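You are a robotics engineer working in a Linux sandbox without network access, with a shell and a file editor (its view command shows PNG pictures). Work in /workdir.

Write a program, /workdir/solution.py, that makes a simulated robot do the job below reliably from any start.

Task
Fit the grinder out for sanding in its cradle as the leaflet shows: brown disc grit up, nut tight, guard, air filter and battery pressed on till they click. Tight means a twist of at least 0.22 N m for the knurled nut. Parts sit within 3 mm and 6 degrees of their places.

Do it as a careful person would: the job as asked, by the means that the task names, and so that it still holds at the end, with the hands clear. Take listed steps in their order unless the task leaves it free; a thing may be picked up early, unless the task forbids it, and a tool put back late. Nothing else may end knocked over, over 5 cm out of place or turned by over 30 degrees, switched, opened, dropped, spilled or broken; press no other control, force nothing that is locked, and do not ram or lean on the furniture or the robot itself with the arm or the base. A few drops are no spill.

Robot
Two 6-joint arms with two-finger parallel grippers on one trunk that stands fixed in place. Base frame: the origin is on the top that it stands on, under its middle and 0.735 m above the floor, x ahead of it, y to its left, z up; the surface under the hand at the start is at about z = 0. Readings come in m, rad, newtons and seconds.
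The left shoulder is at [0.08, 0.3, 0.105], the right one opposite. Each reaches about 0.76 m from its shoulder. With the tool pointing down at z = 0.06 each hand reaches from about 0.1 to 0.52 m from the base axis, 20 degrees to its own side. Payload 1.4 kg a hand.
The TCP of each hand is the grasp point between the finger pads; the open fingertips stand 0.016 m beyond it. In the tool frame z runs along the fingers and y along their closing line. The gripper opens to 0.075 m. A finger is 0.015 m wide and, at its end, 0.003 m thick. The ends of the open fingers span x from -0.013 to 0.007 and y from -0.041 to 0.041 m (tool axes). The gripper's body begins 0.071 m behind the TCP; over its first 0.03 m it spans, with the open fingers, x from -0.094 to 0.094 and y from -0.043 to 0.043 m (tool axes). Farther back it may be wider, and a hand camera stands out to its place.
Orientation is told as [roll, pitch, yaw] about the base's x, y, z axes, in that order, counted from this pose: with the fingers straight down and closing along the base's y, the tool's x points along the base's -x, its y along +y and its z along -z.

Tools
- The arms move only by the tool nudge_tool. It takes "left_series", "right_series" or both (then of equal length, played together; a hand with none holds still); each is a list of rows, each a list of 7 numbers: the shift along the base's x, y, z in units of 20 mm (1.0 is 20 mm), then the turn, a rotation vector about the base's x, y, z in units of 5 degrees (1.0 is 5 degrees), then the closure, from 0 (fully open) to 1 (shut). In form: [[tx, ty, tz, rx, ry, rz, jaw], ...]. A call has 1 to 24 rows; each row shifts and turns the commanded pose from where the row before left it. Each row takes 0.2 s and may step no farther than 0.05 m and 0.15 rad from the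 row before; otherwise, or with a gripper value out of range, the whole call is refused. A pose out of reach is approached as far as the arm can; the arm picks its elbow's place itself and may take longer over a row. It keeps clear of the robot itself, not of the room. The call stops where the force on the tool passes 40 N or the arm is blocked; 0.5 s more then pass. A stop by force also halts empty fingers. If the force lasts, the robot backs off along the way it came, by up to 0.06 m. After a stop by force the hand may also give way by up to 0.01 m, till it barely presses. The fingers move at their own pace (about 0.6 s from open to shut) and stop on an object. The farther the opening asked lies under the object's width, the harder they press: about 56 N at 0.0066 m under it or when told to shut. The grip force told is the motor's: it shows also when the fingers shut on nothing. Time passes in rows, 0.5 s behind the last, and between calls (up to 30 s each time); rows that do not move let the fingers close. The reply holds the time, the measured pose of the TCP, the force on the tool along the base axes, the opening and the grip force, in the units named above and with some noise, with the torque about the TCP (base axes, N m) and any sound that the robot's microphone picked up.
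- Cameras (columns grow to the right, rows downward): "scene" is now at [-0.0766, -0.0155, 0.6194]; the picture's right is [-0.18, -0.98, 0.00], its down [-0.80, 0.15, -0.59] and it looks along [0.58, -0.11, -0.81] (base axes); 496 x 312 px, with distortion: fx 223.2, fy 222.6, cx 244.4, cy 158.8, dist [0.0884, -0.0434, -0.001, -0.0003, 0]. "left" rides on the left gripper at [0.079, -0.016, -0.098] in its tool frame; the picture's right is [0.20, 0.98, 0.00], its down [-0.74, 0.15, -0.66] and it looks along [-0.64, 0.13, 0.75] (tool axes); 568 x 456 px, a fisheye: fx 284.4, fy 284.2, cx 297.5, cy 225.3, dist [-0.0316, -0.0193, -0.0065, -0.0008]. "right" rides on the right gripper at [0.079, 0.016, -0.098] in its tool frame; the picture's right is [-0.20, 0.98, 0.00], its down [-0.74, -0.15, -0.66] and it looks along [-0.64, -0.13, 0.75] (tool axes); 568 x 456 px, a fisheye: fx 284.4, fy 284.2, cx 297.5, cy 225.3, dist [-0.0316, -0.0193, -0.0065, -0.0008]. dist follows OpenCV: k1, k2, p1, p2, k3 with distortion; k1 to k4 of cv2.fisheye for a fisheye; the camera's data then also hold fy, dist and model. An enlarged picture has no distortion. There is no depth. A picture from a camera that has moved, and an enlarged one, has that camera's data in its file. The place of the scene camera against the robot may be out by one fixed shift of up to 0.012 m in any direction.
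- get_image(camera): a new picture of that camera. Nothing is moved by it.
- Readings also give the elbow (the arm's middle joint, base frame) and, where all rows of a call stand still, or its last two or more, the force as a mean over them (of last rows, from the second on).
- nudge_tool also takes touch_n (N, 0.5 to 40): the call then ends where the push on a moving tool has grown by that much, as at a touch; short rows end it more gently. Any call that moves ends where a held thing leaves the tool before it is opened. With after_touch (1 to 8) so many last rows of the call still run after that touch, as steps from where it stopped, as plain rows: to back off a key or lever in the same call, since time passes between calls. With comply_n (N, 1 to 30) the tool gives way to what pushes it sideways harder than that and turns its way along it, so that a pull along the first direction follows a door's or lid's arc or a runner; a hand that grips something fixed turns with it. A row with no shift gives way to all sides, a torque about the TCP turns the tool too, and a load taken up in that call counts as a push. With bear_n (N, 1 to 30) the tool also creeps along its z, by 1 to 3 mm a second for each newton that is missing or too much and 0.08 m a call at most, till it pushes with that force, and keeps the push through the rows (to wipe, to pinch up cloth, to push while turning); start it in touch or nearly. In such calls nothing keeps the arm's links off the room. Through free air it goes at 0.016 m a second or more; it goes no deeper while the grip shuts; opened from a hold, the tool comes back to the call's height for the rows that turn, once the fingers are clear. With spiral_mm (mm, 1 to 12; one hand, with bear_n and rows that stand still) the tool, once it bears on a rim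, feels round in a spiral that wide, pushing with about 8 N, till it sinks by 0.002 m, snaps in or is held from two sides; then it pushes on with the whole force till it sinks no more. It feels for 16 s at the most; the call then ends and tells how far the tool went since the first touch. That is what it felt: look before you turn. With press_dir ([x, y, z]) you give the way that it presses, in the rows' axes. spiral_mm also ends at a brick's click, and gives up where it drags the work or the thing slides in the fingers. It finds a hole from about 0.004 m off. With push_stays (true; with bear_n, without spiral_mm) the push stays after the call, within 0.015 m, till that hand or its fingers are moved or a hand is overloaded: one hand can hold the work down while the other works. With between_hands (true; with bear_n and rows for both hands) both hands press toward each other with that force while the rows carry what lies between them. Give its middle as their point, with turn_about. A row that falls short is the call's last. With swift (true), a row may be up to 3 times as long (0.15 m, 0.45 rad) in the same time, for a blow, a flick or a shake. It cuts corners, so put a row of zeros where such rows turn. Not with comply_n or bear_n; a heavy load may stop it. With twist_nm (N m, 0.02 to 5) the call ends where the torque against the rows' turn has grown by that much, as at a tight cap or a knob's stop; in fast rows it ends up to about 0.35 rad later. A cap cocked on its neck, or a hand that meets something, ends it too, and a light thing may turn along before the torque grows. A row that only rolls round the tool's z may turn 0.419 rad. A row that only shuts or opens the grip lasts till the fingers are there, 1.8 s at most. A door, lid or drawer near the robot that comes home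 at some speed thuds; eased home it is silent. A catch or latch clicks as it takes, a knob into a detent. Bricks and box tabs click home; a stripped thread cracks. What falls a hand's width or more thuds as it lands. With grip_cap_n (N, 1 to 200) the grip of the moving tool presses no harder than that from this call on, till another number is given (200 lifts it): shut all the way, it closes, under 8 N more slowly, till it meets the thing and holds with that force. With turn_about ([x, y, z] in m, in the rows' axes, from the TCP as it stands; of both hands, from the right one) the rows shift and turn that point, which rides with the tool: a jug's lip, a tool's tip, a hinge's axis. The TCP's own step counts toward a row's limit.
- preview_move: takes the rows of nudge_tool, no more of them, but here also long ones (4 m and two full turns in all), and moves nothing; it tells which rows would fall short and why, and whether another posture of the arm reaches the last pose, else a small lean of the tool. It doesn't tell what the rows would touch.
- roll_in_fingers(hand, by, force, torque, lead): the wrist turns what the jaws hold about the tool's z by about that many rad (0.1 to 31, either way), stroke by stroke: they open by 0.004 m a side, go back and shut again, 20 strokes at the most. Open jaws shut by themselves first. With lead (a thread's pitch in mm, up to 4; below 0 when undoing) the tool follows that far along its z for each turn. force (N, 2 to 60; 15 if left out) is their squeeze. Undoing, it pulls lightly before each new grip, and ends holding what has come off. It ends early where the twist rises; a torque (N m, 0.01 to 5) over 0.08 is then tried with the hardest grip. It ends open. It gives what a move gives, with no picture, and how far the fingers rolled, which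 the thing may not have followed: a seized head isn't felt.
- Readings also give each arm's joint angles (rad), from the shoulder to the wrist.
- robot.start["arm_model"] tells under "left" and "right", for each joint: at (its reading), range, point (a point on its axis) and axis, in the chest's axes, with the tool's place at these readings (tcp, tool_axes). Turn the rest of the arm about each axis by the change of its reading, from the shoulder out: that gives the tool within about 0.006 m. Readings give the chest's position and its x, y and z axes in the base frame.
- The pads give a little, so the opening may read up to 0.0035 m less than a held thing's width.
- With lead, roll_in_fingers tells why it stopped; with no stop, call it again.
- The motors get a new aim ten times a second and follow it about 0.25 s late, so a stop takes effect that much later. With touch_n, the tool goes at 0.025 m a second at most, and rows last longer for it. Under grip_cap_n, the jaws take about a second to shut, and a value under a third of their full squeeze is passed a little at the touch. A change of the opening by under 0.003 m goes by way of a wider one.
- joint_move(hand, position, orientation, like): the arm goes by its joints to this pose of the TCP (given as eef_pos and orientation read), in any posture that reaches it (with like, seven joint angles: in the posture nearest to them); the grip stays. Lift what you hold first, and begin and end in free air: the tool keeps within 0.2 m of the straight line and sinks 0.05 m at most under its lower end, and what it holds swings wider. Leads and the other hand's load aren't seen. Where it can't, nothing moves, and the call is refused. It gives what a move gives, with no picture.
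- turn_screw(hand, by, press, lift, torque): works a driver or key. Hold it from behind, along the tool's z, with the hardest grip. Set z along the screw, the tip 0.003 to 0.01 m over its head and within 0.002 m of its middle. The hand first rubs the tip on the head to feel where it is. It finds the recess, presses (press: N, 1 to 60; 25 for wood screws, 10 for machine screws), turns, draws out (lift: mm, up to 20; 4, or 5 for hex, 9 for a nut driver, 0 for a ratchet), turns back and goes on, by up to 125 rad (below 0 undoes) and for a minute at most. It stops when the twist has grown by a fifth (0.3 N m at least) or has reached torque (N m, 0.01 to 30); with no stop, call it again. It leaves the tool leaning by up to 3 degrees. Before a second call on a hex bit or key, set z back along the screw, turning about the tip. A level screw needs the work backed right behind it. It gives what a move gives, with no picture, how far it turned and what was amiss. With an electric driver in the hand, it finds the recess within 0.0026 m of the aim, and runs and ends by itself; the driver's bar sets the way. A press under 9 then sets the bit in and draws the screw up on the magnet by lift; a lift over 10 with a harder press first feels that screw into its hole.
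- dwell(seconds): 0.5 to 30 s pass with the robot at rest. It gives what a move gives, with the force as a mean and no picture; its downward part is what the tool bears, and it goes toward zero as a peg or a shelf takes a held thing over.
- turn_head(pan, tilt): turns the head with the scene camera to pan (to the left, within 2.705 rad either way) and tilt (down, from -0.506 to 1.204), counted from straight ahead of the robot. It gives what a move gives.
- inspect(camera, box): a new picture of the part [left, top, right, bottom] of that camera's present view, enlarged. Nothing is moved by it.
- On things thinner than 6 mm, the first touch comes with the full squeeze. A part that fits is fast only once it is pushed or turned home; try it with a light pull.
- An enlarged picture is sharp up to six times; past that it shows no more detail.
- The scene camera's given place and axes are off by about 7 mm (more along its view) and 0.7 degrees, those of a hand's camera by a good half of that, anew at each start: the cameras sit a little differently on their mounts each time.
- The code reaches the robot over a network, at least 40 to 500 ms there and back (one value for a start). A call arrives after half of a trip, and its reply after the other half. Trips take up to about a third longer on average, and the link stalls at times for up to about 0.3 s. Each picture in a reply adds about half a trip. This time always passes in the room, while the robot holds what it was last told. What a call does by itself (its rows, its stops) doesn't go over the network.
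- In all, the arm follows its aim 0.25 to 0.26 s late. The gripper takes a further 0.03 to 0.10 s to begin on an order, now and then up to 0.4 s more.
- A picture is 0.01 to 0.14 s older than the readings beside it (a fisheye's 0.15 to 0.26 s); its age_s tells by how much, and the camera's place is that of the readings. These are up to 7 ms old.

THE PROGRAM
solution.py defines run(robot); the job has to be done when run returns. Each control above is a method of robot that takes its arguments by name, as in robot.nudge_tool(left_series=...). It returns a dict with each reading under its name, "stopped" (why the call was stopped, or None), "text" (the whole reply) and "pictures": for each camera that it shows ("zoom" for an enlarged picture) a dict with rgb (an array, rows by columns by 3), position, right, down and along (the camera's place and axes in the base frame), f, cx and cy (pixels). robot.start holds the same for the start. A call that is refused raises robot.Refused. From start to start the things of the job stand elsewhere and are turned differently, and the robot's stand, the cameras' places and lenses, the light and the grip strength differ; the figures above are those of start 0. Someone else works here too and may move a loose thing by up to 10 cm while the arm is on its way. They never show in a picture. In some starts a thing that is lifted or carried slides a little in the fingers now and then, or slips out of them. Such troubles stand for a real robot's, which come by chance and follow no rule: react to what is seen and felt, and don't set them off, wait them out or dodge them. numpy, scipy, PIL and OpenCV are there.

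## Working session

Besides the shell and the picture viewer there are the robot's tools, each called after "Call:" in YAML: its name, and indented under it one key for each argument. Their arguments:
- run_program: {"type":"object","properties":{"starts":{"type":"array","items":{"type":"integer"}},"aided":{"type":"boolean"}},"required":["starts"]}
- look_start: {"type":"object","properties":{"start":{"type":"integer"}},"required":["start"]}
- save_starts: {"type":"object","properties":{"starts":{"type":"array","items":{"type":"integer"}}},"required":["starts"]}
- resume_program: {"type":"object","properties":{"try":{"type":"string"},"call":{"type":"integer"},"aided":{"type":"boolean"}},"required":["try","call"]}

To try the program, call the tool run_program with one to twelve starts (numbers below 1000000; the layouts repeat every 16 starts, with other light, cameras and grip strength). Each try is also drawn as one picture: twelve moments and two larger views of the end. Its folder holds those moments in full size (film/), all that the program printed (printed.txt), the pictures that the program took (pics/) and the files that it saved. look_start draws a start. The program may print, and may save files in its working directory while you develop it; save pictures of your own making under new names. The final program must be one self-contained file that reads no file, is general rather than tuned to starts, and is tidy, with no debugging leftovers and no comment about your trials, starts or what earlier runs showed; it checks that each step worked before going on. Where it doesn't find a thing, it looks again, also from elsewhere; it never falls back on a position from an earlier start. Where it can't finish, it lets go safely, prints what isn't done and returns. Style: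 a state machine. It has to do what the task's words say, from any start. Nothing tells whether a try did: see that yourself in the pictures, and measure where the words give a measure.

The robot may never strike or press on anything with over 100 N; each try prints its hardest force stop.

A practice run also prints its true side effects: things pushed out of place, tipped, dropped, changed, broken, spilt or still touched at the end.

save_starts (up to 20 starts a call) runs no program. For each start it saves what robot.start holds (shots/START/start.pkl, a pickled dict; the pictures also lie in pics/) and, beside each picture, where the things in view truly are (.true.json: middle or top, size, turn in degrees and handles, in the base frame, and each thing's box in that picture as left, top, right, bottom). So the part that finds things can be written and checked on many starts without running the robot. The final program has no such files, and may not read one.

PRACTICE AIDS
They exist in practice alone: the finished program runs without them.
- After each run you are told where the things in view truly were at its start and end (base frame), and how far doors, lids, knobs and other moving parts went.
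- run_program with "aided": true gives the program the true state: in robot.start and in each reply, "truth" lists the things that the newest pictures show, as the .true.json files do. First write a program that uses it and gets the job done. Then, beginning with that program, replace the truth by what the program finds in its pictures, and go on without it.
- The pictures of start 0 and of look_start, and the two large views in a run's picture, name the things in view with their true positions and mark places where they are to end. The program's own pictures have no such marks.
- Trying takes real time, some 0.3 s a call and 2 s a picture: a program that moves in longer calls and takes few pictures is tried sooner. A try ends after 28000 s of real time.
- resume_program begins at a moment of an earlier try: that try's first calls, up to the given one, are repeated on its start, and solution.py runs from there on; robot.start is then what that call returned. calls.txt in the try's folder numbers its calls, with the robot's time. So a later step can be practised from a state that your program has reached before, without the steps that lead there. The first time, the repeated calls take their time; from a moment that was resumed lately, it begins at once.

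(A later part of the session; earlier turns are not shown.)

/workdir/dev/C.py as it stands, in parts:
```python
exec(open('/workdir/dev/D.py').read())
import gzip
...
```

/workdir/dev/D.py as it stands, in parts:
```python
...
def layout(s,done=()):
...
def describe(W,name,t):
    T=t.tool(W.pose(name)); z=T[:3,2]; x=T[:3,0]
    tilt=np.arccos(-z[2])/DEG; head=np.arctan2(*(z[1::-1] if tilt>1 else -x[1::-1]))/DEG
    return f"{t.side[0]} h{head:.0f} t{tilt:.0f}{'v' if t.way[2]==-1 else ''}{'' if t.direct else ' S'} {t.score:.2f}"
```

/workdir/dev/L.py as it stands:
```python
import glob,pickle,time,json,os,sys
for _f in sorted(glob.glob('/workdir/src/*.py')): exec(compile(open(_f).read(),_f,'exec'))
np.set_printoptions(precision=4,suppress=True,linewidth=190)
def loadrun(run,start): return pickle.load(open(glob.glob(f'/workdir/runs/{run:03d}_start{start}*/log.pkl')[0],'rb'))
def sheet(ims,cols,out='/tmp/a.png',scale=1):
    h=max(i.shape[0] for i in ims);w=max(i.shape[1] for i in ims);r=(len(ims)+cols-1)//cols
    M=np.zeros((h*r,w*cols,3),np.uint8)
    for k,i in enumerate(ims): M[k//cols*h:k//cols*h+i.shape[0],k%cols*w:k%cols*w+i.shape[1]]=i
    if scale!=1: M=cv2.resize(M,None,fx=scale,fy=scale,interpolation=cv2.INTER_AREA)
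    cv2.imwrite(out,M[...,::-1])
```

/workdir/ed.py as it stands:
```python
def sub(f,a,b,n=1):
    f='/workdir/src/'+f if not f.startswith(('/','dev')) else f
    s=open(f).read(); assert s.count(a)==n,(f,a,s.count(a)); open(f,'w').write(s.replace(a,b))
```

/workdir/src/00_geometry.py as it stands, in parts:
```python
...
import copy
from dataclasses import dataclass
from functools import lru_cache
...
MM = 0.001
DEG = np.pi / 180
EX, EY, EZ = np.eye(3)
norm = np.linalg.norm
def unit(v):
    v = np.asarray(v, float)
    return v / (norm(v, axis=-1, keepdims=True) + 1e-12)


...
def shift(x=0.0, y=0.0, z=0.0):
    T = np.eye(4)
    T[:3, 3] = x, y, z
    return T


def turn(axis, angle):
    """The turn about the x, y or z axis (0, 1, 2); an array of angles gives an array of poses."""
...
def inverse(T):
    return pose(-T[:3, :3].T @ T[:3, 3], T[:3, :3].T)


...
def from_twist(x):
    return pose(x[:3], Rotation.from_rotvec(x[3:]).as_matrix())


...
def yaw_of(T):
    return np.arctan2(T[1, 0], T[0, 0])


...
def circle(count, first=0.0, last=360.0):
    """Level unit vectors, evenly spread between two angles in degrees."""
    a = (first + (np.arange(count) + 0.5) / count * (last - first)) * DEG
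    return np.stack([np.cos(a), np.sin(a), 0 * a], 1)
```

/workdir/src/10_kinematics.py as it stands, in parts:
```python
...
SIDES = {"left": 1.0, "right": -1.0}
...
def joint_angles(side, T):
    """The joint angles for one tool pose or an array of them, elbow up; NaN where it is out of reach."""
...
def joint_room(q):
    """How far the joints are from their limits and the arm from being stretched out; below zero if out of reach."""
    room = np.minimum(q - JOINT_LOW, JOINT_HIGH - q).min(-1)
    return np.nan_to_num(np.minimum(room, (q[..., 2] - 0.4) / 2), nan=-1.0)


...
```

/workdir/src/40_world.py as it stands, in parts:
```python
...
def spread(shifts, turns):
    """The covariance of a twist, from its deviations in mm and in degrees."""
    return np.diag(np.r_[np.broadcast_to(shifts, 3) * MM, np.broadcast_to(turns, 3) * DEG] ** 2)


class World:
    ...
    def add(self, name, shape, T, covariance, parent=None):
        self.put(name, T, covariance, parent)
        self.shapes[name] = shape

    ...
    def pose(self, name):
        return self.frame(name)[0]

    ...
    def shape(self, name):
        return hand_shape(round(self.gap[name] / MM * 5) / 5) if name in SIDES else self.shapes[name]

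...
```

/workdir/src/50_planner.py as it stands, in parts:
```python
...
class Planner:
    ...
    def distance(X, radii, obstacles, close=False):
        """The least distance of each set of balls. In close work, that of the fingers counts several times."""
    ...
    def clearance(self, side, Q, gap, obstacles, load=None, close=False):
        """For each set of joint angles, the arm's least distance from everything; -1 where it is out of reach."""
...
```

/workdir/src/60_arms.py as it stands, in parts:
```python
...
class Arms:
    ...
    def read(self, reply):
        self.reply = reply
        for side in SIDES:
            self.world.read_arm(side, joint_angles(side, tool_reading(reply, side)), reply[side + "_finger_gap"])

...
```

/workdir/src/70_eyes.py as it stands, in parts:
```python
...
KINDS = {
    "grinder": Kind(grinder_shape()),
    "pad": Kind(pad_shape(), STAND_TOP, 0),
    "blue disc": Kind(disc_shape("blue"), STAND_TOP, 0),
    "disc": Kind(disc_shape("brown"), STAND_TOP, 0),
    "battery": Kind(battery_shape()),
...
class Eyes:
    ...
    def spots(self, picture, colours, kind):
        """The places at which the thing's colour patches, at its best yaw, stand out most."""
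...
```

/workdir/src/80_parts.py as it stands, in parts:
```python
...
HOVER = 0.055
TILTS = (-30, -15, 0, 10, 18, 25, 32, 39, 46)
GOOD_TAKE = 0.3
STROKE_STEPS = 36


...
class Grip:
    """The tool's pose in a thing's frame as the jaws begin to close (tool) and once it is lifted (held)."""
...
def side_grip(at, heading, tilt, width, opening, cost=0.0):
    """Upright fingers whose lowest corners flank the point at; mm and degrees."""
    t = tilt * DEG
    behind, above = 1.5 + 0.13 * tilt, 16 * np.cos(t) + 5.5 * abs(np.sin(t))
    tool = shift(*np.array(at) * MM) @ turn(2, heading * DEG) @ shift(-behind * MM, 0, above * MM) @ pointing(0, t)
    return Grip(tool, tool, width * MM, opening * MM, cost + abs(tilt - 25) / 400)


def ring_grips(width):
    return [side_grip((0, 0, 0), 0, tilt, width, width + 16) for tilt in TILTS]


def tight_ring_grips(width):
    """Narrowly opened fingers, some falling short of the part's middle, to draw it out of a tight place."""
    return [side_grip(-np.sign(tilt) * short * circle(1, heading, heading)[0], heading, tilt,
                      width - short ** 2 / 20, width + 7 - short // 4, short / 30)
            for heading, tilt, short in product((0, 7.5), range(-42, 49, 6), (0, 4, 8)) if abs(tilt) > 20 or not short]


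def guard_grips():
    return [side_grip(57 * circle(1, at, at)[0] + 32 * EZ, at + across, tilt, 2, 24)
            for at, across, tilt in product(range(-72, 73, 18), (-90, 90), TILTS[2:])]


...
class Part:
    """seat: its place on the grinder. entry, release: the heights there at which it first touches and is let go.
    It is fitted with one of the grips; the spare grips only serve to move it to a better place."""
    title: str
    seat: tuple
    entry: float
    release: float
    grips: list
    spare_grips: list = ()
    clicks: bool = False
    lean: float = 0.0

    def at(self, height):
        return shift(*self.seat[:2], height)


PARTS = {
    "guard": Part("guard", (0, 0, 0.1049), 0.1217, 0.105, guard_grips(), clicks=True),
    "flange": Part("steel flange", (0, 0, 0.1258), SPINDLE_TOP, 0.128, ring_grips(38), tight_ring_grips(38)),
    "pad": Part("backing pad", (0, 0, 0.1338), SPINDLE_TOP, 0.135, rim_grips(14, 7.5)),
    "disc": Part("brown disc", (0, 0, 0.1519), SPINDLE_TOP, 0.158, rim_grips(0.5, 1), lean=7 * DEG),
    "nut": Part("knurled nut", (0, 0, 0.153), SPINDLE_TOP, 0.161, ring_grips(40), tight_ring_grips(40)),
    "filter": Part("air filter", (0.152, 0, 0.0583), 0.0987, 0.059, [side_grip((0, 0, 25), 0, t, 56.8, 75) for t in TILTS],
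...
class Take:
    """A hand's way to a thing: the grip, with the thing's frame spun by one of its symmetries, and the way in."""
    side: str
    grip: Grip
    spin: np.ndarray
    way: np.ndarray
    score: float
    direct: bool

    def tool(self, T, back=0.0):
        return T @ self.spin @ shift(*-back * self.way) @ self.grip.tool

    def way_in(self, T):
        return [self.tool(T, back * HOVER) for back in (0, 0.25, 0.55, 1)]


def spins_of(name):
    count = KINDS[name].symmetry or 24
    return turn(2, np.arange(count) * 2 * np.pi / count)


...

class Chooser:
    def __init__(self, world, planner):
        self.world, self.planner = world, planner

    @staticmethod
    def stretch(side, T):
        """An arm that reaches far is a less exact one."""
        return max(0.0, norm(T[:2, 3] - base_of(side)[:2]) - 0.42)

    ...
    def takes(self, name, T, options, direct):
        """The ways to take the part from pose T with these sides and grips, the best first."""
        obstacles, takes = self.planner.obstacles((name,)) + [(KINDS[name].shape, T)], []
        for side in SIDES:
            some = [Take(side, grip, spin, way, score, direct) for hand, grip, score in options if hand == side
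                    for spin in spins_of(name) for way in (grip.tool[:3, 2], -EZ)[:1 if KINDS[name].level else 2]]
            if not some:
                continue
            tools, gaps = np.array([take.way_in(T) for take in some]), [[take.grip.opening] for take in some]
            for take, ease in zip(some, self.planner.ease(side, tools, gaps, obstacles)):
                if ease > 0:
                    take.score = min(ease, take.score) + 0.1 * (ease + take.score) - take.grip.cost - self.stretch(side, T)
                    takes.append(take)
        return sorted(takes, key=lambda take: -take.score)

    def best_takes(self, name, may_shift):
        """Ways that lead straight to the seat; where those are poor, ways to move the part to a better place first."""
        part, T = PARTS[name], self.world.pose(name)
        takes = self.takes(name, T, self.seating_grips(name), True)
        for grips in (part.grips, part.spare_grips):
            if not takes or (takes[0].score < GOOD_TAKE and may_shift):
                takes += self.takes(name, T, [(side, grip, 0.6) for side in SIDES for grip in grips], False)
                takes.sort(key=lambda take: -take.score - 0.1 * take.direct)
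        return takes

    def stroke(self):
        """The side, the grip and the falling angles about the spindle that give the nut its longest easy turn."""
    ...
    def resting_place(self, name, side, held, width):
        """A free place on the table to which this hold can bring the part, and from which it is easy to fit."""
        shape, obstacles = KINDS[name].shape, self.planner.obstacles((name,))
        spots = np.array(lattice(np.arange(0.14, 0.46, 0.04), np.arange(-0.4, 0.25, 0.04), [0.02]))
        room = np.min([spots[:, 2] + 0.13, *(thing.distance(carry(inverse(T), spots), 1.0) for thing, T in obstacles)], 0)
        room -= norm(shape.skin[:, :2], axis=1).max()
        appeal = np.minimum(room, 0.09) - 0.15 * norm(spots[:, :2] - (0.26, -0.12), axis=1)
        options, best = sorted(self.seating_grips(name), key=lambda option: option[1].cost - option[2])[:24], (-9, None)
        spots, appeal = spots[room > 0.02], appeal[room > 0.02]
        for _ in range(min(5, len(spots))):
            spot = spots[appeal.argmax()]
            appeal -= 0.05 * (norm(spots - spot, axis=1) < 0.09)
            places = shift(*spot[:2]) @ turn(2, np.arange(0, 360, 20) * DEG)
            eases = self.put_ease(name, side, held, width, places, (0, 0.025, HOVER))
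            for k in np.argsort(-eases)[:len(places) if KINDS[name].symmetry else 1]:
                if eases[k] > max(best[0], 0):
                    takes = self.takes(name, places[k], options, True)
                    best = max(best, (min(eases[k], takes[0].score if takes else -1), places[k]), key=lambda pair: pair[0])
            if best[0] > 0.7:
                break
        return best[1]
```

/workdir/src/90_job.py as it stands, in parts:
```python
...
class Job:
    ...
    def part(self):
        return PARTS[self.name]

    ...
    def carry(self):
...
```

```bash
cd /workdir && head -c 1500 runs/018_start2/printed.txt; echo; sed -n 1,14p runs/019_start2/printed.txt | cut -c1-200; ls runs/018_start2
```

```text
[157  163s] range 106.00000000000001 150.0 180.0
[158  173s] down  off [ 1.3  -0.66 13.23] sd [0.99 1.4  1.16] lean 0.3 yaw 149.8 TRUE [360.  90. 169.] z162 tilt 0 yaw 15.0 gap 37.6 F [6.8 6.9 6.4] [-0.01, 0.38, 0.05] -150.0
[159  181s]   PLAY stopped in row 8 (right hand): the held thing left the tool; the commanded pose is now the measured one ['stopped in row 8 (right hand): the held thing left the tool; the commanded pose is now the measured one']
[159  181s] ccw  off [ 2.93  2.66 20.6 ] sd [1.17 1.6  1.27] lean 1.4 yaw 168.8 TRUE [360.  91. 169.] z162 tilt 0 yaw 4.0 gap 0.3 F [5.8 6.8 5.2] [-0.05, 0.06, 0.09] -149.0
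[161  196s] cw  off [-0.16  0.47 15.39] sd [1.4  1.57 1.31] lean 2.5 yaw 104.4 TRUE [360.  91. 169.] z162 tilt 0 yaw 4.0 gap 0.3 F [-3.2 -8.2 -6.7] [0.04, -0.04, 0.12] -149.0
Traceback (most recent call last):
  File "solution.py", line 1973, in run
    if DEV['script']: state=DEV['script'](J,state)
                            ~~~~~~~~~~~~~^^^^^^^^^
  File "solution.py", line 1994, in script
    J.look_at_seat('scene')
    ~~~~~~~~~~~~~~^^^^^^^^^
  File "solution.py", line 1940, in f
    r=f0(s,*a,**k); show(s,a,k,r); return r
  File "solution.py", line 1716, in look_at_seat
    self.check_hold()
    ~~~~~~~~~~~~~~~^^
  File "solution.py", line 1
[163   20s]     track scene grinder q0.82 n79 d [-0.23  0.06  0.1 ] [0.12 0.07 0.04]
[163   21s]     observe scene disc q0.81 n104 d [ 0.62 -0.13  0.25] [ 0.34 -0.04 -0.12]
[163   21s]     observe scene nut q0.77 n132 d [-0.78  0.33 -1.85] [-2.73 -0.48  0.04]
[163   22s] left 25.000000000000004 [-245. -365.]
[165   34s]     observe left disc q0.76 n104 d [2.11 0.55 0.66] [ 0.19 -0.26 -0.  ]
[165   35s]     observe left nut q0.68 n126 d [ 0.42 -1.33  1.58] [ 0.61 -0.02  0.01]
[166   40s] hi hand [  0.81   0.48 169.58] yaw 114.8 lean 1.1 gap 55.7 nut [360.  90. 169.] 15.0 0 disc -150.0 -0.06 0.0
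[167   43s]     observe left disc q0.75 n84 d [-0.14  0.29  1.69] [ 0.32 -0.01 -0.06]
[167   44s]     observe left nut q0.69 n119 d [-0.12 -0.15  0.17] [-0.08 -0.35  0.11]
[167   44s] seen hand [  1.2    0.34 167.96] yaw 114.8 lean 0.9 gap 55.7 nut [360.  90. 169.] 15.0 0 disc -150.0 -0.06 0.0
[168   46s] down hand [ -1.61   0.06 158.07] yaw 115.5 lean 0.5 gap 55.7 nut [360.  90. 169.] 15.0 0 disc -150.0 -0.04 0.0
[169   50s] shut hand [ -1.98   0.58 156.96] yaw 115.5 lean 0.7 gap 39.1 nut [360.  90. 169.] 15.0 0 disc -150.0 -0.01 15.8
[170   72s] cw hand [ -1.39   0.99 157.65] yaw -4.3 lean 0.4 gap 38.8 nut [360.  90. 168.] -105.0 0 disc -150.0 0.09 15.2
[171   74s] open hand [ -1.43  -0.46 157.78] yaw -5.1 lean 0.3 gap 55.9 nut [360.  90. 168.] -106.0 0 disc -150.0 0.06 0.1
calls.txt
film
film.png
log.pkl
pics
printed.txt
solution.py
```

```bash
cd /workdir
cat > dev/top.py <<'E'
def top(W,box=(0.1,0.66,-0.5,0.5),k=900,extra=()):
    x0,x1,y0,y1=box; im=np.full((int((x1-x0)*k),int((y1-y0)*k),3),255,np.uint8); items=[]
    px=lambda X: np.c_[(y1-X[:,1])*k,(x1-X[:,0])*k].astype(np.int32)
    for n,s in list(W.shapes.items())+list(extra):
        T=W.pose(n) if isinstance(n,str) else n
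        for P in s.solids: X=carry(T,P); items.append((X[:,2].max(),X))
    for z,X in sorted(items,key=lambda i:i[0]):
        c=int(230-min(z,0.2)*1000); h=cv2.convexHull(px(X)); cv2.fillConvexPoly(im,h,(c,c,255-c//3)); cv2.polylines(im,[h],True,(0,0,0),1)
    for n in ('flange','nut'):
        if n in W.shapes: cv2.circle(im,tuple(map(int,px(W.pose(n)[None,:3,3])[0])),int(0.019*k),(255,0,0) if n=='flange' else (200,160,0),2)
    return im
E
cat > /tmp/c.py <<'E'
exec(open('/workdir/dev/D.py').read()); exec(open('/workdir/dev/top.py').read())
ims=[]
for s in (23,25,30,17,19,24):
    W=layout(s); im=top(W,(0.15,0.66,-0.45,0.35),800); cv2.putText(im,str(s-16),(5,20),0,0.7,(0,0,0),2); ims.append(im)
    print(s-16,W.pose('flange')[:3,3],carry(inverse(W.pose('grinder')),W.pose('flange')[None,:3,3]))
sheet(ims,2,'/tmp/a.png')
E
python3 /tmp/c.py
```

```text
7 [0.346 0.186 0.   ] [[-0.096 -0.014  0.   ]]
9 [0.44 0.08 0.  ] [[0.01 0.08 0.  ]]
14 [0.327 0.106 0.   ] [[-0.223 -0.033  0.   ]]
1 [0.276 0.173 0.   ] [[-0.083 -0.084  0.   ]]
3 [0.451 0.125 0.   ] [[-0.035  0.091  0.   ]]
8 [0.245 0.145 0.   ] [[-0.055 -0.115  0.   ]]
```

View /tmp/a.png

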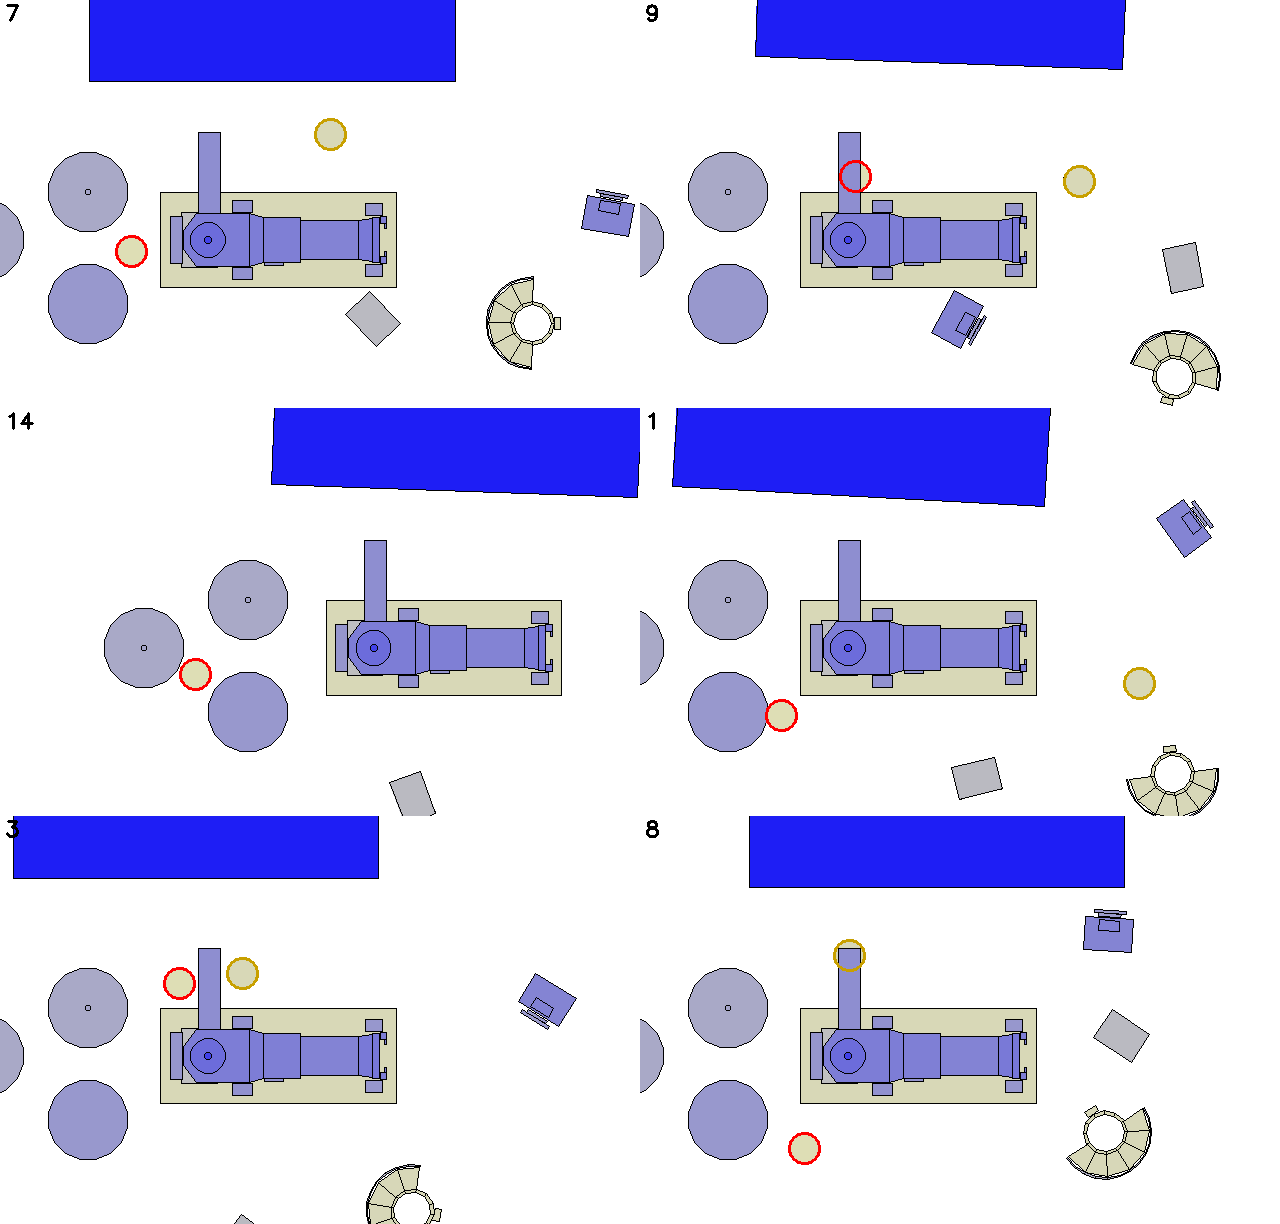

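```bash
cd /workdir && python3 - <<'E'
from ed import sub
import re
s=open('src/80_parts.py').read()
a=s.index('def tight_ring_grips'); b=s.index('def guard_grips')
s=s[:a]+'''def hooks(top):
    """Shut fingers with a corner of their tips in a ring's hole."""
    return [side_grip((0, 0, top - 3), 0, tilt, 0, 0, 0.1 * (tilt < 12)) for tilt in range(-42, 55, 6)]


'''+s[b:]
open('src/80_parts.py','w').write(s)
sub('80_parts.py','''    It is fitted with one of the grips; the spare grips only serve to move it to a better place."""''','''    It is fitted with one of the grips; spare grips and hooks only serve to carry or drag it to a better place."""''')
sub('80_parts.py','''    spare_grips: list = ()
''','''    spare_grips: list = ()
    hooks: list = ()
''')
sub('80_parts.py','ring_grips(38), tight_ring_grips(38))','ring_grips(38), hooks=hooks(7.6))')
sub('80_parts.py','ring_grips(40), tight_ring_grips(40))','ring_grips(40), hooks=hooks(14))')
sub('80_parts.py','''    direct: bool

''','''    direct: bool
    slide: np.ndarray = None

''')
sub('80_parts.py','''        obstacles, takes = self.planner.obstacles((name,)) + [(KINDS[name].shape, T)], []
''','''        obstacles, takes = self.planner.obstacles((name,)) + [(KINDS[name].shape, T)] * (options[0][1].opening > 0), []
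''')
sub('80_parts.py','''    def best_takes(self, name, may_shift):''','''    def drags(self, name):
        """Ways to draw a ring along the table to where there is more room around it, the best first."""
        T, obstacles, drags = self.world.pose(name), self.planner.obstacles((name,)), []
        hooked = self.takes(name, T, [(side, hook, 1) for side in SIDES for hook in PARTS[name].hooks], False)
        slides = circle(36)[:, None] * np.arange(0, 0.15, 0.01)[:, None]
        low, *high = (room_at(T[:3, 3] + slides + height * EZ, obstacles) for height in (0.005, 0.04, 0.065, 0.09))
        free = np.minimum.accumulate(low, 1) > min(low[0, 0], 0.023) - 0.001
        room = np.min([low, *high], 0).clip(max=AMPLE_SPACE)
        gains = np.where(free, room - room[0, 0] - 0.06 * norm(slides, axis=2), 0) / AMPLE_SPACE
        for side, k in product(SIDES, np.argsort(-gains.max(1))[:18]):
            some, steps = [take for take in hooked if take.side == side][:40], slides[k, :gains[k].argmax() + 1]
            if not some or gains[k].max() < 0.15:
                continue
            tools = np.array([[take.tool(shift(*step) @ T) for step in steps] + take.way_in(shift(*steps[-1]) @ T) for take in some])
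            drags += [replace(take, slide=steps[-1], score=min(take.score, ease - take.grip.cost) + gains[k].max() - 1)
                      for take, ease in zip(some, self.planner.ease(side, tools, 0, obstacles)) if ease > 0]
        return sorted(drags, key=lambda take: -take.score)

    def best_takes(self, name, may_shift):''')
sub('80_parts.py','''        for grips in (part.grips, part.spare_grips):
            if not takes or (takes[0].score < GOOD_TAKE and may_shift):
                takes += self.takes(name, T, [(side, grip, 0.6) for side in SIDES for grip in grips], False)
                takes.sort(key=lambda take: -take.score - 0.1 * take.direct)
        return takes
''','''        if not takes or (takes[0].score < GOOD_TAKE and may_shift):
            takes += self.takes(name, T, [(side, grip, 0.6) for side in SIDES for grip in (*part.grips, *part.spare_grips)], False)
        if part.hooks and (not takes or (max(take.score for take in takes) < GOOD_TAKE and may_shift)):
            takes += self.drags(name)
        return sorted(takes, key=lambda take: -take.score - 0.1 * take.direct)
''')
sub('80_parts.py','''        room = np.min([spots[:, 2] + 0.13, *(thing.distance(carry(inverse(T), spots), 1.0) for thing, T in obstacles)], 0)
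        room -= norm(shape.skin[:, :2], axis=1).max()
''','''        room = room_at(spots, obstacles) - norm(shape.skin[:, :2], axis=1).max()
''')
sub('80_parts.py','''class Chooser:''','''def room_at(points, obstacles):
    return np.min([shape.distance(carry(inverse(T), points), 1.0) for shape, T in obstacles], 0)


class Chooser:''')
sub('80_parts.py','GOOD_TAKE = 0.3\n','GOOD_TAKE = 0.3\nAMPLE_SPACE = 0.055\n')
sub('00_geometry.py','import dataclass','import dataclass, replace')
sub('80_parts.py','''        obstacles, takes = self.planner.obstacles((name,)) + [(KINDS[name].shape, T)] * (options[0][1].opening > 0), []
''','''        obstacles, takes = self.planner.obstacles((name,)), []
        if any(grip.opening for _, grip, _ in options):
            obstacles.append((KINDS[name].shape, T))
''')
E
cat > /tmp/d.py <<'E'
exec(open('/workdir/dev/D.py').read())
def fitted(W,name):
    for n in PARTS:
        if n==name: break
        W.add(n,KINDS[n].shape,PARTS[n].at(PARTS[n].seat[2]),spread(1,1),'grinder')
for s in map(int,sys.argv[2:]):
  for name in sys.argv[1].split(','):
    W=layout(s+16); fitted(W,name); C=Chooser(W,Planner(W)); o=f'{s} {name}'
    for k in range(3):
        t0=time.time(); T=C.best_takes(name,k<2)
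        if not T: o+=' NONE'; break
        t=T[0]; o+=f' | {describe(W,name,t)} ({time.time()-t0:.0f}s)'
        if t.slide is None: break
        o+=f' drag {t.slide[:2].round(3)}'; W.value[name]=shift(*t.slide)@W.value[name]
    print(o,flush=True)
E
(python3 /tmp/d.py flange,nut 7 9 14 1 3 8 10 0 > /tmp/o1 &  python3 /tmp/d.py flange,nut 2 4 5 6 11 12 13 15 > /tmp/o2; wait); cat /tmp/o1 /tmp/o2
```

```text
7 flange NONE
7 nut | r h69 t39v 1.09 (1s)
9 flange NONE
9 nut | r h14 t39 1.17 (1s)
14 flange | l h-26 t12 S -0.13 (4s) drag [-0.082  0.038] | l h-86 t39 1.05 (1s)
14 nut | r h-45 t25 1.20 (1s)
1 flange | l h33 t30v S 0.38 (10s) drag [-0.041 -0.029] | l h-12 t32 1.10 (1s)
1 nut | r h83 t39v 1.17 (1s)
3 flange | l h86 t0v S -0.12 (3s) drag [0.035 0.035] | l h-19 t25 0.57 (1s)
3 nut | r h98 t39 0.26 (3s)
8 flange | l h37 t32v 1.10 (1s)
8 nut | l h-86 t30 0.13 (2s)
10 flange | l h-103 t25 1.11 (1s)
10 nut | l h-105 t30 -0.03 (3s)
0 flange | l h-85 t25 1.11 (1s)
0 nut | l h-121 t32 0.30 (3s)
2 flange | l h-11 t25 1.10 (2s)
2 nut | r h95 t39 0.98 (1s)
4 flange | l h8 t39v 0.97 (2s)
4 nut | r h-61 t39v 1.17 (1s)
5 flange | r h12 t39v 1.05 (1s)
5 nut | l h-123 t25v 1.20 (1s)
6 flange | l h-168 t25v 1.11 (1s)
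6 nut | r h-10 t39 1.17 (1s)
11 flange | r h54 t39 1.01 (1s)
11 nut | l h-42 t25 1.20 (1s)
12 flange | l h-161 t32v 1.10 (1s)
12 nut | l h-11 t32 1.18 (2s)
13 flange | l h-103 t25 1.11 (1s)
13 nut | r h-44 t39 1.17 (1s)
15 flange | r h10 t25 1.11 (1s)
15 nut | r h-52 t25 1.20 (1s)
```

```bash
cd /workdir && cat > /tmp/e.py <<'E'
exec(open('/tmp/d.py').read().split('for s in map')[0])
for s in (7,9):
    name='flange'; W=layout(s+16); fitted(W,name); P=Planner(W); C=Chooser(W,P); T=W.pose(name)
    hooked=C.takes(name,T,[(side,h,1) for side in SIDES for h in PARTS[name].hooks],False)
    print(s,len(hooked),[describe(W,name,t) for t in hooked[:12]])
    obs=P.obstacles((name,)); res=[]
    for side in SIDES:
        for tilt in range(-48,75,6):
            g=side_grip((0,0,4.6),0,tilt,0,0); tools=T@turn(2,np.arange(72)*5*DEG)@g.tool
            Q=joint_angles(side,tools); c=P.clearance(side,Q,0,obs,close=True)
            res+=[(c[k]*1000,side,tilt,k*5+round(yaw_of(T)/DEG),joint_room(Q[k])) for k in range(72)]
    for r in sorted(res,reverse=True)[:14]: print('   %.1f %s t%d h%d room %.2f'%r)
E
python3 /tmp/e.py
```

```text
7 19 ['l h-5 t12 S 0.45', 'l h-5 t12v S 0.45', 'l h10 t12 S 0.45', 'l h10 t12v S 0.45', 'l h25 t12v S 0.40', 'l h40 t12v S 0.38', 'l h-5 t6 S 0.28', 'l h-5 t6v S 0.28', 'l h25 t12 S 0.24', 'l h25 t18 S 0.21', 'l h25 t18v S 0.21', 'l h10 t18 S 0.16']
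   6.3 left t12 h5 room 0.80
   6.3 left t12 h15 room 0.78
   6.3 left t12 h0 room 0.80
   6.3 left t12 h-5 room 0.81
   6.3 left t12 h10 room 0.79
   6.3 left t12 h350 room 0.82
   6.1 left t12 h20 room 0.76
   5.4 left t12 h25 room 0.75
   5.4 left t6 h-5 room 0.69
   5.1 left t12 h40 room 0.70
   5.1 left t12 h30 room 0.74
   4.9 left t12 h35 room 0.72
   4.8 left t6 h350 room 0.69
   4.6 left t12 h345 room 0.82
9 1 ['r h106 t42 S -0.18']
   8.6 right t-42 h296 room 0.23
   7.8 right t-36 h296 room 0.21
   5.3 right t-42 h291 room 0.30
   4.2 right t-30 h296 room 0.18
   2.5 right t-36 h291 room 0.28
   1.6 right t-42 h286 room 0.18
   -0.4 right t-30 h291 room 0.27
   -0.7 right t-48 h291 room 0.31
   -0.7 left t-48 h426 room 0.30
   -0.7 right t-48 h286 room 0.17
   -1.7 right t-48 h296 room 0.24
   -2.2 left t-42 h421 room 0.22
   -2.7 right t-36 h286 room 0.17
   -2.8 left t-42 h426 room 0.34
```

```bash
cd /workdir && cat > /tmp/e.py <<'E'
exec(open('/tmp/d.py').read().split('for s in map')[0])
for s in (7,9):
    name='flange'; W=layout(s+16); fitted(W,name); P=Planner(W); C=Chooser(W,P); T=W.pose(name)
    hooked=C.takes(name,T,[(side,h,1) for side in SIDES for h in PARTS[name].hooks],False)
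    obstacles=P.obstacles((name,))
    slides = circle(36)[:, None] * np.arange(0, 0.15, 0.01)[:, None]
    low, *high = (room_at(T[:3, 3] + slides + height * EZ, obstacles) for height in (0.005, 0.04, 0.065, 0.09))
    free = np.minimum.accumulate(low, 1) > min(low[0, 0], 0.023) - 0.001
    room = np.min([low, *high], 0).clip(max=AMPLE_SPACE)
    for k in range(36):
        if free[k,2]:
            c=np.array([P.clearance(t.side,joint_angles(t.side,np.array([t.tool(shift(*st)@T) for st in slides[k]])),0,obstacles,close=True) for t in hooked])
            c=np.minimum.accumulate(c,1).max(0)
            print(k*10+5,' '.join(f'{r*1000:2.0f}/{cc*1000:<3.0f}' if f and cc>-0.006 else '' for r,f,cc in zip(room[k],free[k],c)))
E
python3 /tmp/e.py
```

```text
5 36/6   34/5   26/1   18/-1  11/-1   6/-1   4/-1   4/-1        
15 36/6   33/2   24/1   15/-1   7/-1   4/-1          
25 36/6   32/2   23/-1  13/-1   4/-1           
35 36/6   32/2   22/-1  12/-1   4/-1           
45 36/6   31/2   22/-1  12/-1   4/-1           
55 36/6   32/2   23/-1  15/-4   6/-4           
65 36/6   33/2   25/-4  18/-5  11/-5   4/-5   4/-5         
75 36/6   31/1   28/-5  22/-5  16/-5  12/-5   9/-5   8/-5   9/-5  10/-5  15/-5  20/-5  20/-5  12/-5   5/-5 
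85 36/6   30/1   27/-1  24/-5  21/-5  21/-5  20/-5  20/-5  23/-5  26/-5  29/-5  25/-5  15/-5   5/-5  
95 36/6   28/3   23/-2  19/-5  14/-5  13/-5  12/-5  12/-5  15/-5  18/-5  24/-5  29/-5  20/-5  11/-5   4/-5 
105 36/6   27/5   20/-5  14/-5   8/-5   7/-5   7/-5   6/-5   7/-5   7/-5   9/-5  14/-5  22/-5  26/-5  21/-5 
115 36/6   26/5   18/-0  10/-1   7/-5           
125 36/6   26/5   16/-1   8/-1            
135 36/6   26/5   16/-1   8/-1            
145 36/6   26/5   16/-2   8/-2            
155 36/6   26/5   17/-3   8/-3            
165 36/6   27/5   18/-3  10/-4   7/-6           
175 36/6   28/5   20/-1  13/-5   8/-5   7/-5   6/-6   6/-6   6/-6   7/-6   8/-6  13/-6  20/-6  26/-6  35/-6 
185 36/6   29/5   23/4   17/-1  14/-6  11/-6  10/-6  11/-6  13/-6  17/-6  22/-6  27/-6  34/-6  42/-6  50/-6 
195 36/6   31/5   26/3   22/3   21/1   20/0           
205 36/6   32/4   28/3   24/3             
215 36/6   31/6   25/2              
225 36/6   30/6   23/1              
315 36/6   30/3   23/-3             
325 36/6   31/4   25/-0             
335 36/6   32/5   28/3   24/-1            
345 36/6   34/6   31/6   26/3   24/1   23/0           
355 36/6   35/6   29/1   22/1   17/1   14/-3          
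5 -2/2   -3/2   -3/2   -4/2   -5/-4           
15 -2/2   -4/2   -5/2   -5/2   -5/-3           
25 -2/2   -5/2   -5/2   -4/2   -1/0            
35 -2/2   -5/2   -5/2   -1/2    3/2    7/-4          
45 -2/2   -5/2   -3/2    2/2    7/-0           
55 -2/2   -5/2   -2/2    4/-2            
65 -2/2   -5/2   -1/2              
75 -2/2   -5/2    0/2              
85 -2/2   -5/0    1/0              
275 -2/2    5/2   14/2   23/2   24/2   24/2   25/2   26/2   27/2   28/2   29/2   30/2   31/2   31/2   32/-2 
285 -2/2    5/2   13/2   23/2   30/2   33/2   36/2   38/2   41/2   43/1   46/-2     
295 -2/2    4/2   12/2   21/2   30/2   39/2   45/2   50/-2        
305 -2/2    4/2   11/2   19/2   27/2   35/2   43/-5         
315 -2/2    3/2    8/2   15/2   22/2   29/-4          
325 -2/2    2/2    6/2   11/2   17/-0           
335 -2/2    1/2    4/2    7/2   11/-3           
345 -2/2   -0/2    2/2    3/2    5/-4           
355 -2/2   -2/2   -1/2   -0/2    0/-5           
```

```bash
cd /workdir && python3 - <<'E'
from ed import sub
s=open('src/80_parts.py').read()
a=s.index('def hooks(top)'); b=s.index('def guard_grips')
s=s[:a]+'''def hooks(top):
    """Shut fingers with a corner of their tips in a ring's hole."""
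    grips = []
    for tilt, lean in product(range(-42, 55, 6), range(-20, 21, 10)):
        tool = shift(z=top * MM - HOOK_DEPTH) @ turn(2, 0.3 * lean * DEG) @ turn(0, lean * DEG) @ side_grip((0, 0, 0), 0, tilt, 0, 0).tool
        grips.append(Grip(tool, tool, 0, 0, 0.1 * (abs(tilt) < 12) + abs(lean) / 200))
    return grips


'''+s[b:]
a=s.index('    def drags(self'); b=s.index('    def best_takes')
s=s[:a]+'''    def drags(self, name):
        """Ways to draw a ring along the table to where there is more room. They grow step by step, and the best go on."""
        T, obstacles, random = self.world.pose(name), self.planner.obstacles((name,)), np.random.default_rng(0)
        column = T[:3, 3] + np.outer((0.005, 0.04, 0.065, 0.09), EZ)
        least, drags = min(room_at(column, obstacles)[0], 0.023) - 0.002, []
        hooked = self.takes(name, T, [(side, hook, 1) for side in SIDES for hook in PARTS[name].hooks], False)
        front = [replace(take, slide=np.zeros((2, 6))) for take in hooked[:60]]
        for _ in range(16):
            grown, cells = [], {}
            for take in random.choice(front, 400) if front else ():
                step = take.slide[-1] - take.slide[-2] + random.normal(0, (0.003, 0.003, 0, 0.02, 0.02, 0.025))
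                step = np.r_[0.009 * unit(step[:3]), 0.8 * step[3:]]
                grown.append(replace(take, slide=np.vstack([take.slide, take.slide[-1] + step])))
            for side in SIDES:
                some = [take for take in grown if take.side == side]
                if not some:
                    continue
                ends, tools = np.array([take.slide[-1] for take in some]), np.array([take.slid(T, -1) for take in some])
                rooms, eases = room_at(column + ends[:, None, :3], obstacles), self.planner.ease(side, tools[:, None], 0, obstacles)
                for take, end, room, ease in zip(some, ends, rooms, eases):
                    if ease > 0 and room[0] > least and norm(end[3:]) < 0.45:
                        take.score = min(take.score, ease - take.grip.cost)
                        cells.setdefault((side, *(end[:2] // 0.015)), []).append((take.score + 0.3 * ease, take))
                        gain = min(room.min() / AMPLE_SPACE, 1) - norm(end[:2]) - norm(end[3:]) / 5
                        drags += [replace(take, score=take.score + gain - 1)] * (gain > 0.6)
            front = [take for cell in cells.values() for _, take in sorted(cell, key=lambda pair: -pair[0])[:3]]
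        return sorted(drags, key=lambda take: -take.score)[:12]

'''+s[b:]
open('src/80_parts.py','w').write(s)
sub('80_parts.py','''        return [self.tool(T, back * HOVER) for back in (0, 0.25, 0.55, 1)]
''','''        return [self.tool(T, back * HOVER) for back in (0, 0.25, 0.55, 1)]

    def slid(self, T, k):
        """The tool at a step of a drag; each step is a twist about the hole."""
        hole = shift(*T[:2, 3], HOOK_DEPTH)
        return hole @ from_twist(self.slide[k]) @ inverse(hole) @ self.tool(T)
''')
sub('80_parts.py','GOOD_TAKE = 0.3\n','GOOD_TAKE = 0.3\nHOOK_DEPTH = 0.003\n')
E
sed -i "s/t.slide\[:2\].round(3)}'; W.value\[name\]=shift(\*t.slide)/(t.slide[-1]*(1000,1000,0,57,57,57)).round()} n{len(t.slide)}'; W.value[name]=shift(*t.slide[-1,:3])/" /tmp/d.py
(python3 /tmp/d.py flange 7 9 14  > /tmp/o1 &  (python3 /tmp/d.py flange 1 3; python3 /tmp/d.py nut 3 8 10 0) > /tmp/o2; wait); cat /tmp/o1 /tmp/o2
```

```text
Traceback (most recent call last):
  File "/tmp/d.py", line 10, in <module>
    t0=time.time(); T=C.best_takes(name,k<2)
                      ~~~~~~~~~~~~^^^^^^^^^^
  File "/workdir/src/80_parts.py", line 217, in best_takes
    takes += self.drags(name)
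             ~~~~~~~~~~^^^^^^
  File "/workdir/src/80_parts.py", line 206, in drags
    drags += [replace(take, score=take.score + gain - 1)] * (gain > 0.6)
             ~~~~~~~~~~~~~~~~~~~~~~~~~~~~~~~~~~~~~~~~~~~~~^~~~~~~~~~~~~~
TypeError: can't multiply sequence by non-int of type 'numpy.bool'
Traceback (most recent call last):
  File "/tmp/d.py", line 10, in <module>
    t0=time.time(); T=C.best_takes(name,k<2)
                      ~~~~~~~~~~~~^^^^^^^^^^
  File "/workdir/src/80_parts.py", line 217, in best_takes
    takes += self.drags(name)
             ~~~~~~~~~~^^^^^^
  File "/workdir/src/80_parts.py", line 206, in drags
    drags += [replace(take, score=take.score + gain - 1)] * (gain > 0.6)
             ~~~~~~~~~~~~~~~~~~~~~~~~~~~~~~~~~~~~~~~~~~~~~^~~~~~~~~~~~~~
TypeError: can't multiply sequence by non-int of type 'numpy.bool'
Traceback (most recent call last):
  File "/tmp/d.py", line 10, in <module>
    t0=time.time(); T=C.best_takes(name,k<2)
                      ~~~~~~~~~~~~^^^^^^^^^^
  File "/workdir/src/80_parts.py", line 217, in best_takes
    takes += self.drags(name)
             ~~~~~~~~~~^^^^^^
  File "/workdir/src/80_parts.py", line 206, in drags
    drags += [replace(take, score=take.score + gain - 1)] * (gain > 0.6)
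             ~~~~~~~~~~~~~~~~~~~~~~~~~~~~~~~~~~~~~~~~~~~~~^~~~~~~~~~~~~~
TypeError: can't multiply sequence by non-int of type 'numpy.bool'
```

```bash
cd /workdir && python3 - <<'E'
from ed import sub
sub('80_parts.py','''                        drags += [replace(take, score=take.score + gain - 1)] * (gain > 0.6)
''','''                        if gain > 0.6:
                            drags.append(replace(take, score=take.score + gain - 1))
''')
E
(python3 /tmp/d.py flange 7 9 14  > /tmp/o1 &  (python3 /tmp/d.py flange 1 3; python3 /tmp/d.py nut 3 8 10 0) > /tmp/o2; wait); cat /tmp/o1 /tmp/o2
```

```text
7 flange | l h-5 t12v S -0.06 (20s) drag [136. -30.   0.   3.   3. -12.] n18 | l h-20 t25v 0.52 (1s)
9 flange | r h116 t37 S 0.05 (25s) drag [ 35. -62.   0.   3. -16.  -1.] n17 | r h91 t39 0.94 (2s)
14 flange | l h-41 t30v S 0.34 (17s) drag [-75.  73.   0.  -1.  -3.  -1.] n18 | l h-101 t39 1.05 (2s)
1 flange | l h48 t30v S 0.92 (21s) drag [-32. -31.   0.  -5.  -6.  -5.] n7 | l h3 t32 1.10 (2s)
3 flange | l h86 t0v S 0.69 (19s) drag [35. 32.  0.  5.  2.  1.] n8 | l h-19 t25 0.74 (2s)
3 nut | r h97 t43v S 0.71 (25s) drag [ 12. -34.   0.  -1.  -0.  -2.] n9 | r h98 t39 1.07 (1s)
8 nut | l h-86 t30 S 0.30 (12s) drag [22. 70.  0.  2. -5.  2.] n11 | l h-26 t32 1.10 (1s)
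10 nut | l h-105 t24 S 0.44 (11s) drag [27. 62.  0.  4. -8. -5.] n10 | l h-90 t25v 1.02 (1s)
0 nut | l h-73 t16v S 0.85 (9s) drag [61. 11.  0.  9. -2.  6.] n9 | l h-31 t25 0.96 (1s)
```

```bash
cd /workdir && cat > /tmp/e.py <<'E'
exec(open('/tmp/d.py').read().split('for s in map')[0])
rng0=np.random.default_rng
for s in map(int,sys.argv[1:]):
  for seed in range(3):
    np.random.default_rng=lambda k: rng0(seed)
    name='flange'; W=layout(s+16); fitted(W,name); P=Planner(W); C=Chooser(W,P); W.value[name]=shift(*rng0(seed).normal(0,0.001,2))@W.value[name]; T=W.pose(name)
    D=C.drags(name)
    if not D: print(s,'NONE'); continue
    t=D[0]; tools=np.array([t.slid(T,k) for k in range(len(t.slide))]); c=P.clearance(t.side,joint_angles(t.side,tools),0,P.obstacles((name,)),close=True)
    print(s,describe(W,name,t),(t.slide[-1]*(1000,1000,0,57,57,57)).round(),(c*1000).round())
E
(python3 /tmp/e.py 7 > /tmp/o1 &  python3 /tmp/e.py 9 > /tmp/o2; wait); cat /tmp/o1 /tmp/o2
```

```text
7 l h-5 t12v S 0.08 [138. -29.   0.  -1.   4.  -8.] [ 6.  6.  7.  7.  6.  5.  5.  7.  5.  5.  6.  8. 12. 16. 18. 17. 15.  8.]
7 l h-5 t12 S 0.02 [ 9. -3.  0. -1.  1. -1.] [6. 6. 7.]
7 l h-5 t12v S -0.01 [9. 0. 0. 0. 1. 0.] [6. 6. 6.]
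9 r h116 t37 S 0.06 [ 38. -63.   0.   1. -12.   2.] [ 9.  9. 10. 12. 16. 18. 19. 18. 18. 18.  6.]
9 r h116 t37 S 0.04 [ 35. -65.   0.  -0. -14.   3.] [ 9.  9. 15. 10. 11. 18. 19. 18. 18. 16. 13.]
9 r h116 t37 S 0.04 [ 36. -60.   0.   4. -18.   5.] [ 9.  9. 13.  6.  7.  9. 13. 18. 18. 19. 19. 15.]
```

```bash
cd /workdir && python3 - <<'E'
from ed import sub
sub('80_parts.py','''                        take.score = min(take.score, ease - take.grip.cost)
''','''                        take.score = min(take.score, ease - take.grip.cost) - 0.02 * (1 - ease)
''')
sub('80_parts.py','''                        gain = min(room.min() / AMPLE_SPACE, 1) - norm(end[:2]) - norm(end[3:]) / 5
                        if gain > 0.6:
                            drags.append(replace(take, score=take.score + gain - 1))
''','''                        if room.min() > 0.8 * AMPLE_SPACE:
                            cost = max(0, 1 - room.min() / AMPLE_SPACE) + norm(end[:2]) + norm(end[3:]) / 5
                            drags.append(replace(take, score=take.score + 0.1 * (ease - 1) - cost))
''')
sub('80_parts.py','for _ in range(16):\n            grown','for _ in range(20):\n            grown')
E
(python3 /tmp/e.py 7 > /tmp/o1 &  python3 /tmp/e.py 9 > /tmp/o2; wait); cat /tmp/o1 /tmp/o2
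```

```text
7 l h-20 t12v S -0.24 [141. -29.   0.  -4.  -2.  -2.] [ 1.  1.  8.  2.  4.  5.  2.  3.  2.  1.  2.  4.  5.  9. 14. 18. 20. 22. 18.]
7 l h-5 t12 S -0.05 [138. -29.   0.  -8.   1. -10.] [ 6.  6.  7.  6.  5.  6.  7.  6.  4.  5.  5.  6. 15. 18. 19. 17. 17. 17.]
7 l h-82 t12 S -0.24 [144. -26.   0.  -0. -10.   0.] [ 5.  5.  9.  8. 11.  8.  6.  7.  7.  3.  4.  3.  9. 11. 12. 14. 17. 19. 19.]
9 r h116 t37 S 0.03 [ 36. -65.   0.   3. -14.  -1.] [ 9.  9. 10. 12. 15. 17. 18. 18. 18. 17. 18.]
9 r h116 t37 S 0.01 [ 39. -77.   0.  -0. -16.  -0.] [ 9.  9. 12. 15. 17. 18. 18. 18. 18. 18. 19. 20.]
9 r h116 t37 S 0.01 [ 39. -61.   0.  -8. -15.   1.] [ 9.  9.  6. 12. 15. 19. 19. 19. 19. 19. 18. 15. 17.]
```

```bash
cd /workdir && python3 - <<'E'
from ed import sub
sub('80_parts.py','''        T, obstacles, random = self.world.pose(name), self.planner.obstacles((name,)), np.random.default_rng(0)
''','''        T, obstacles, random = self.world.pose(name), self.planner.obstacles((name,)), self.random
''')
sub('80_parts.py','''        self.world, self.planner = world, planner
''','''        self.world, self.planner, self.random = world, planner, np.random.default_rng(0)
''')
sub('80_parts.py','''        for _ in range(20):
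            grown, cells = [], {}
            for take in random.choice(front, 400) if front else ():
''','''        while front and len(front[0].slide) < 22:
            grown, cells, odds = [], {}, np.exp([4 * take.score for take in front])
            for take in random.choice(front, 400, p=odds / odds.sum()):
''')
E
(python3 /tmp/e.py 7 > /tmp/o1 &  python3 /tmp/e.py 9 > /tmp/o2; wait); cat /tmp/o1 /tmp/o2
```

```text
7 l h-5 t12 S -0.12 [148. -19.   0.  -0.  -1. -10.] [ 6.  6.  6.  6.  7.  8.  5.  7.  5.  2.  5.  6. 14. 17. 18. 17. 15. 18. 18.]
7 l h-5 t12 S -0.02 [142. -26.   0.  -5.  -1. -12.] [ 6.  6.  7.  6.  5.  6.  6.  6.  4.  4.  5.  8. 14. 15. 19. 17. 17. 17. 18. 20.]
7 l h-5 t12 S -0.03 [147. -22.   0.  -5.  -3.  -8.] [ 6.  6.  5.  5.  8.  8.  6.  6.  4.  5.  6.  5.  8. 15. 19. 17. 16. 18. 18.]
9 r h116 t37 S 0.03 [ 35. -69.   0.   2. -15.   1.] [ 9.  9. 14. 13. 18. 19. 18. 18. 18. 18. 18.]
9 r h116 t37 S 0.02 [ 37. -69.   0.  -2. -14.  -1.] [ 9.  9. 12. 14. 17. 18. 18. 18. 18. 19. 19. 18.]
9 r h116 t37 S 0.02 [ 36. -73.   0.  -8. -15.   1.] [ 9.  9. 11. 13. 15. 19. 18. 18. 18. 19. 19. 19.]
```

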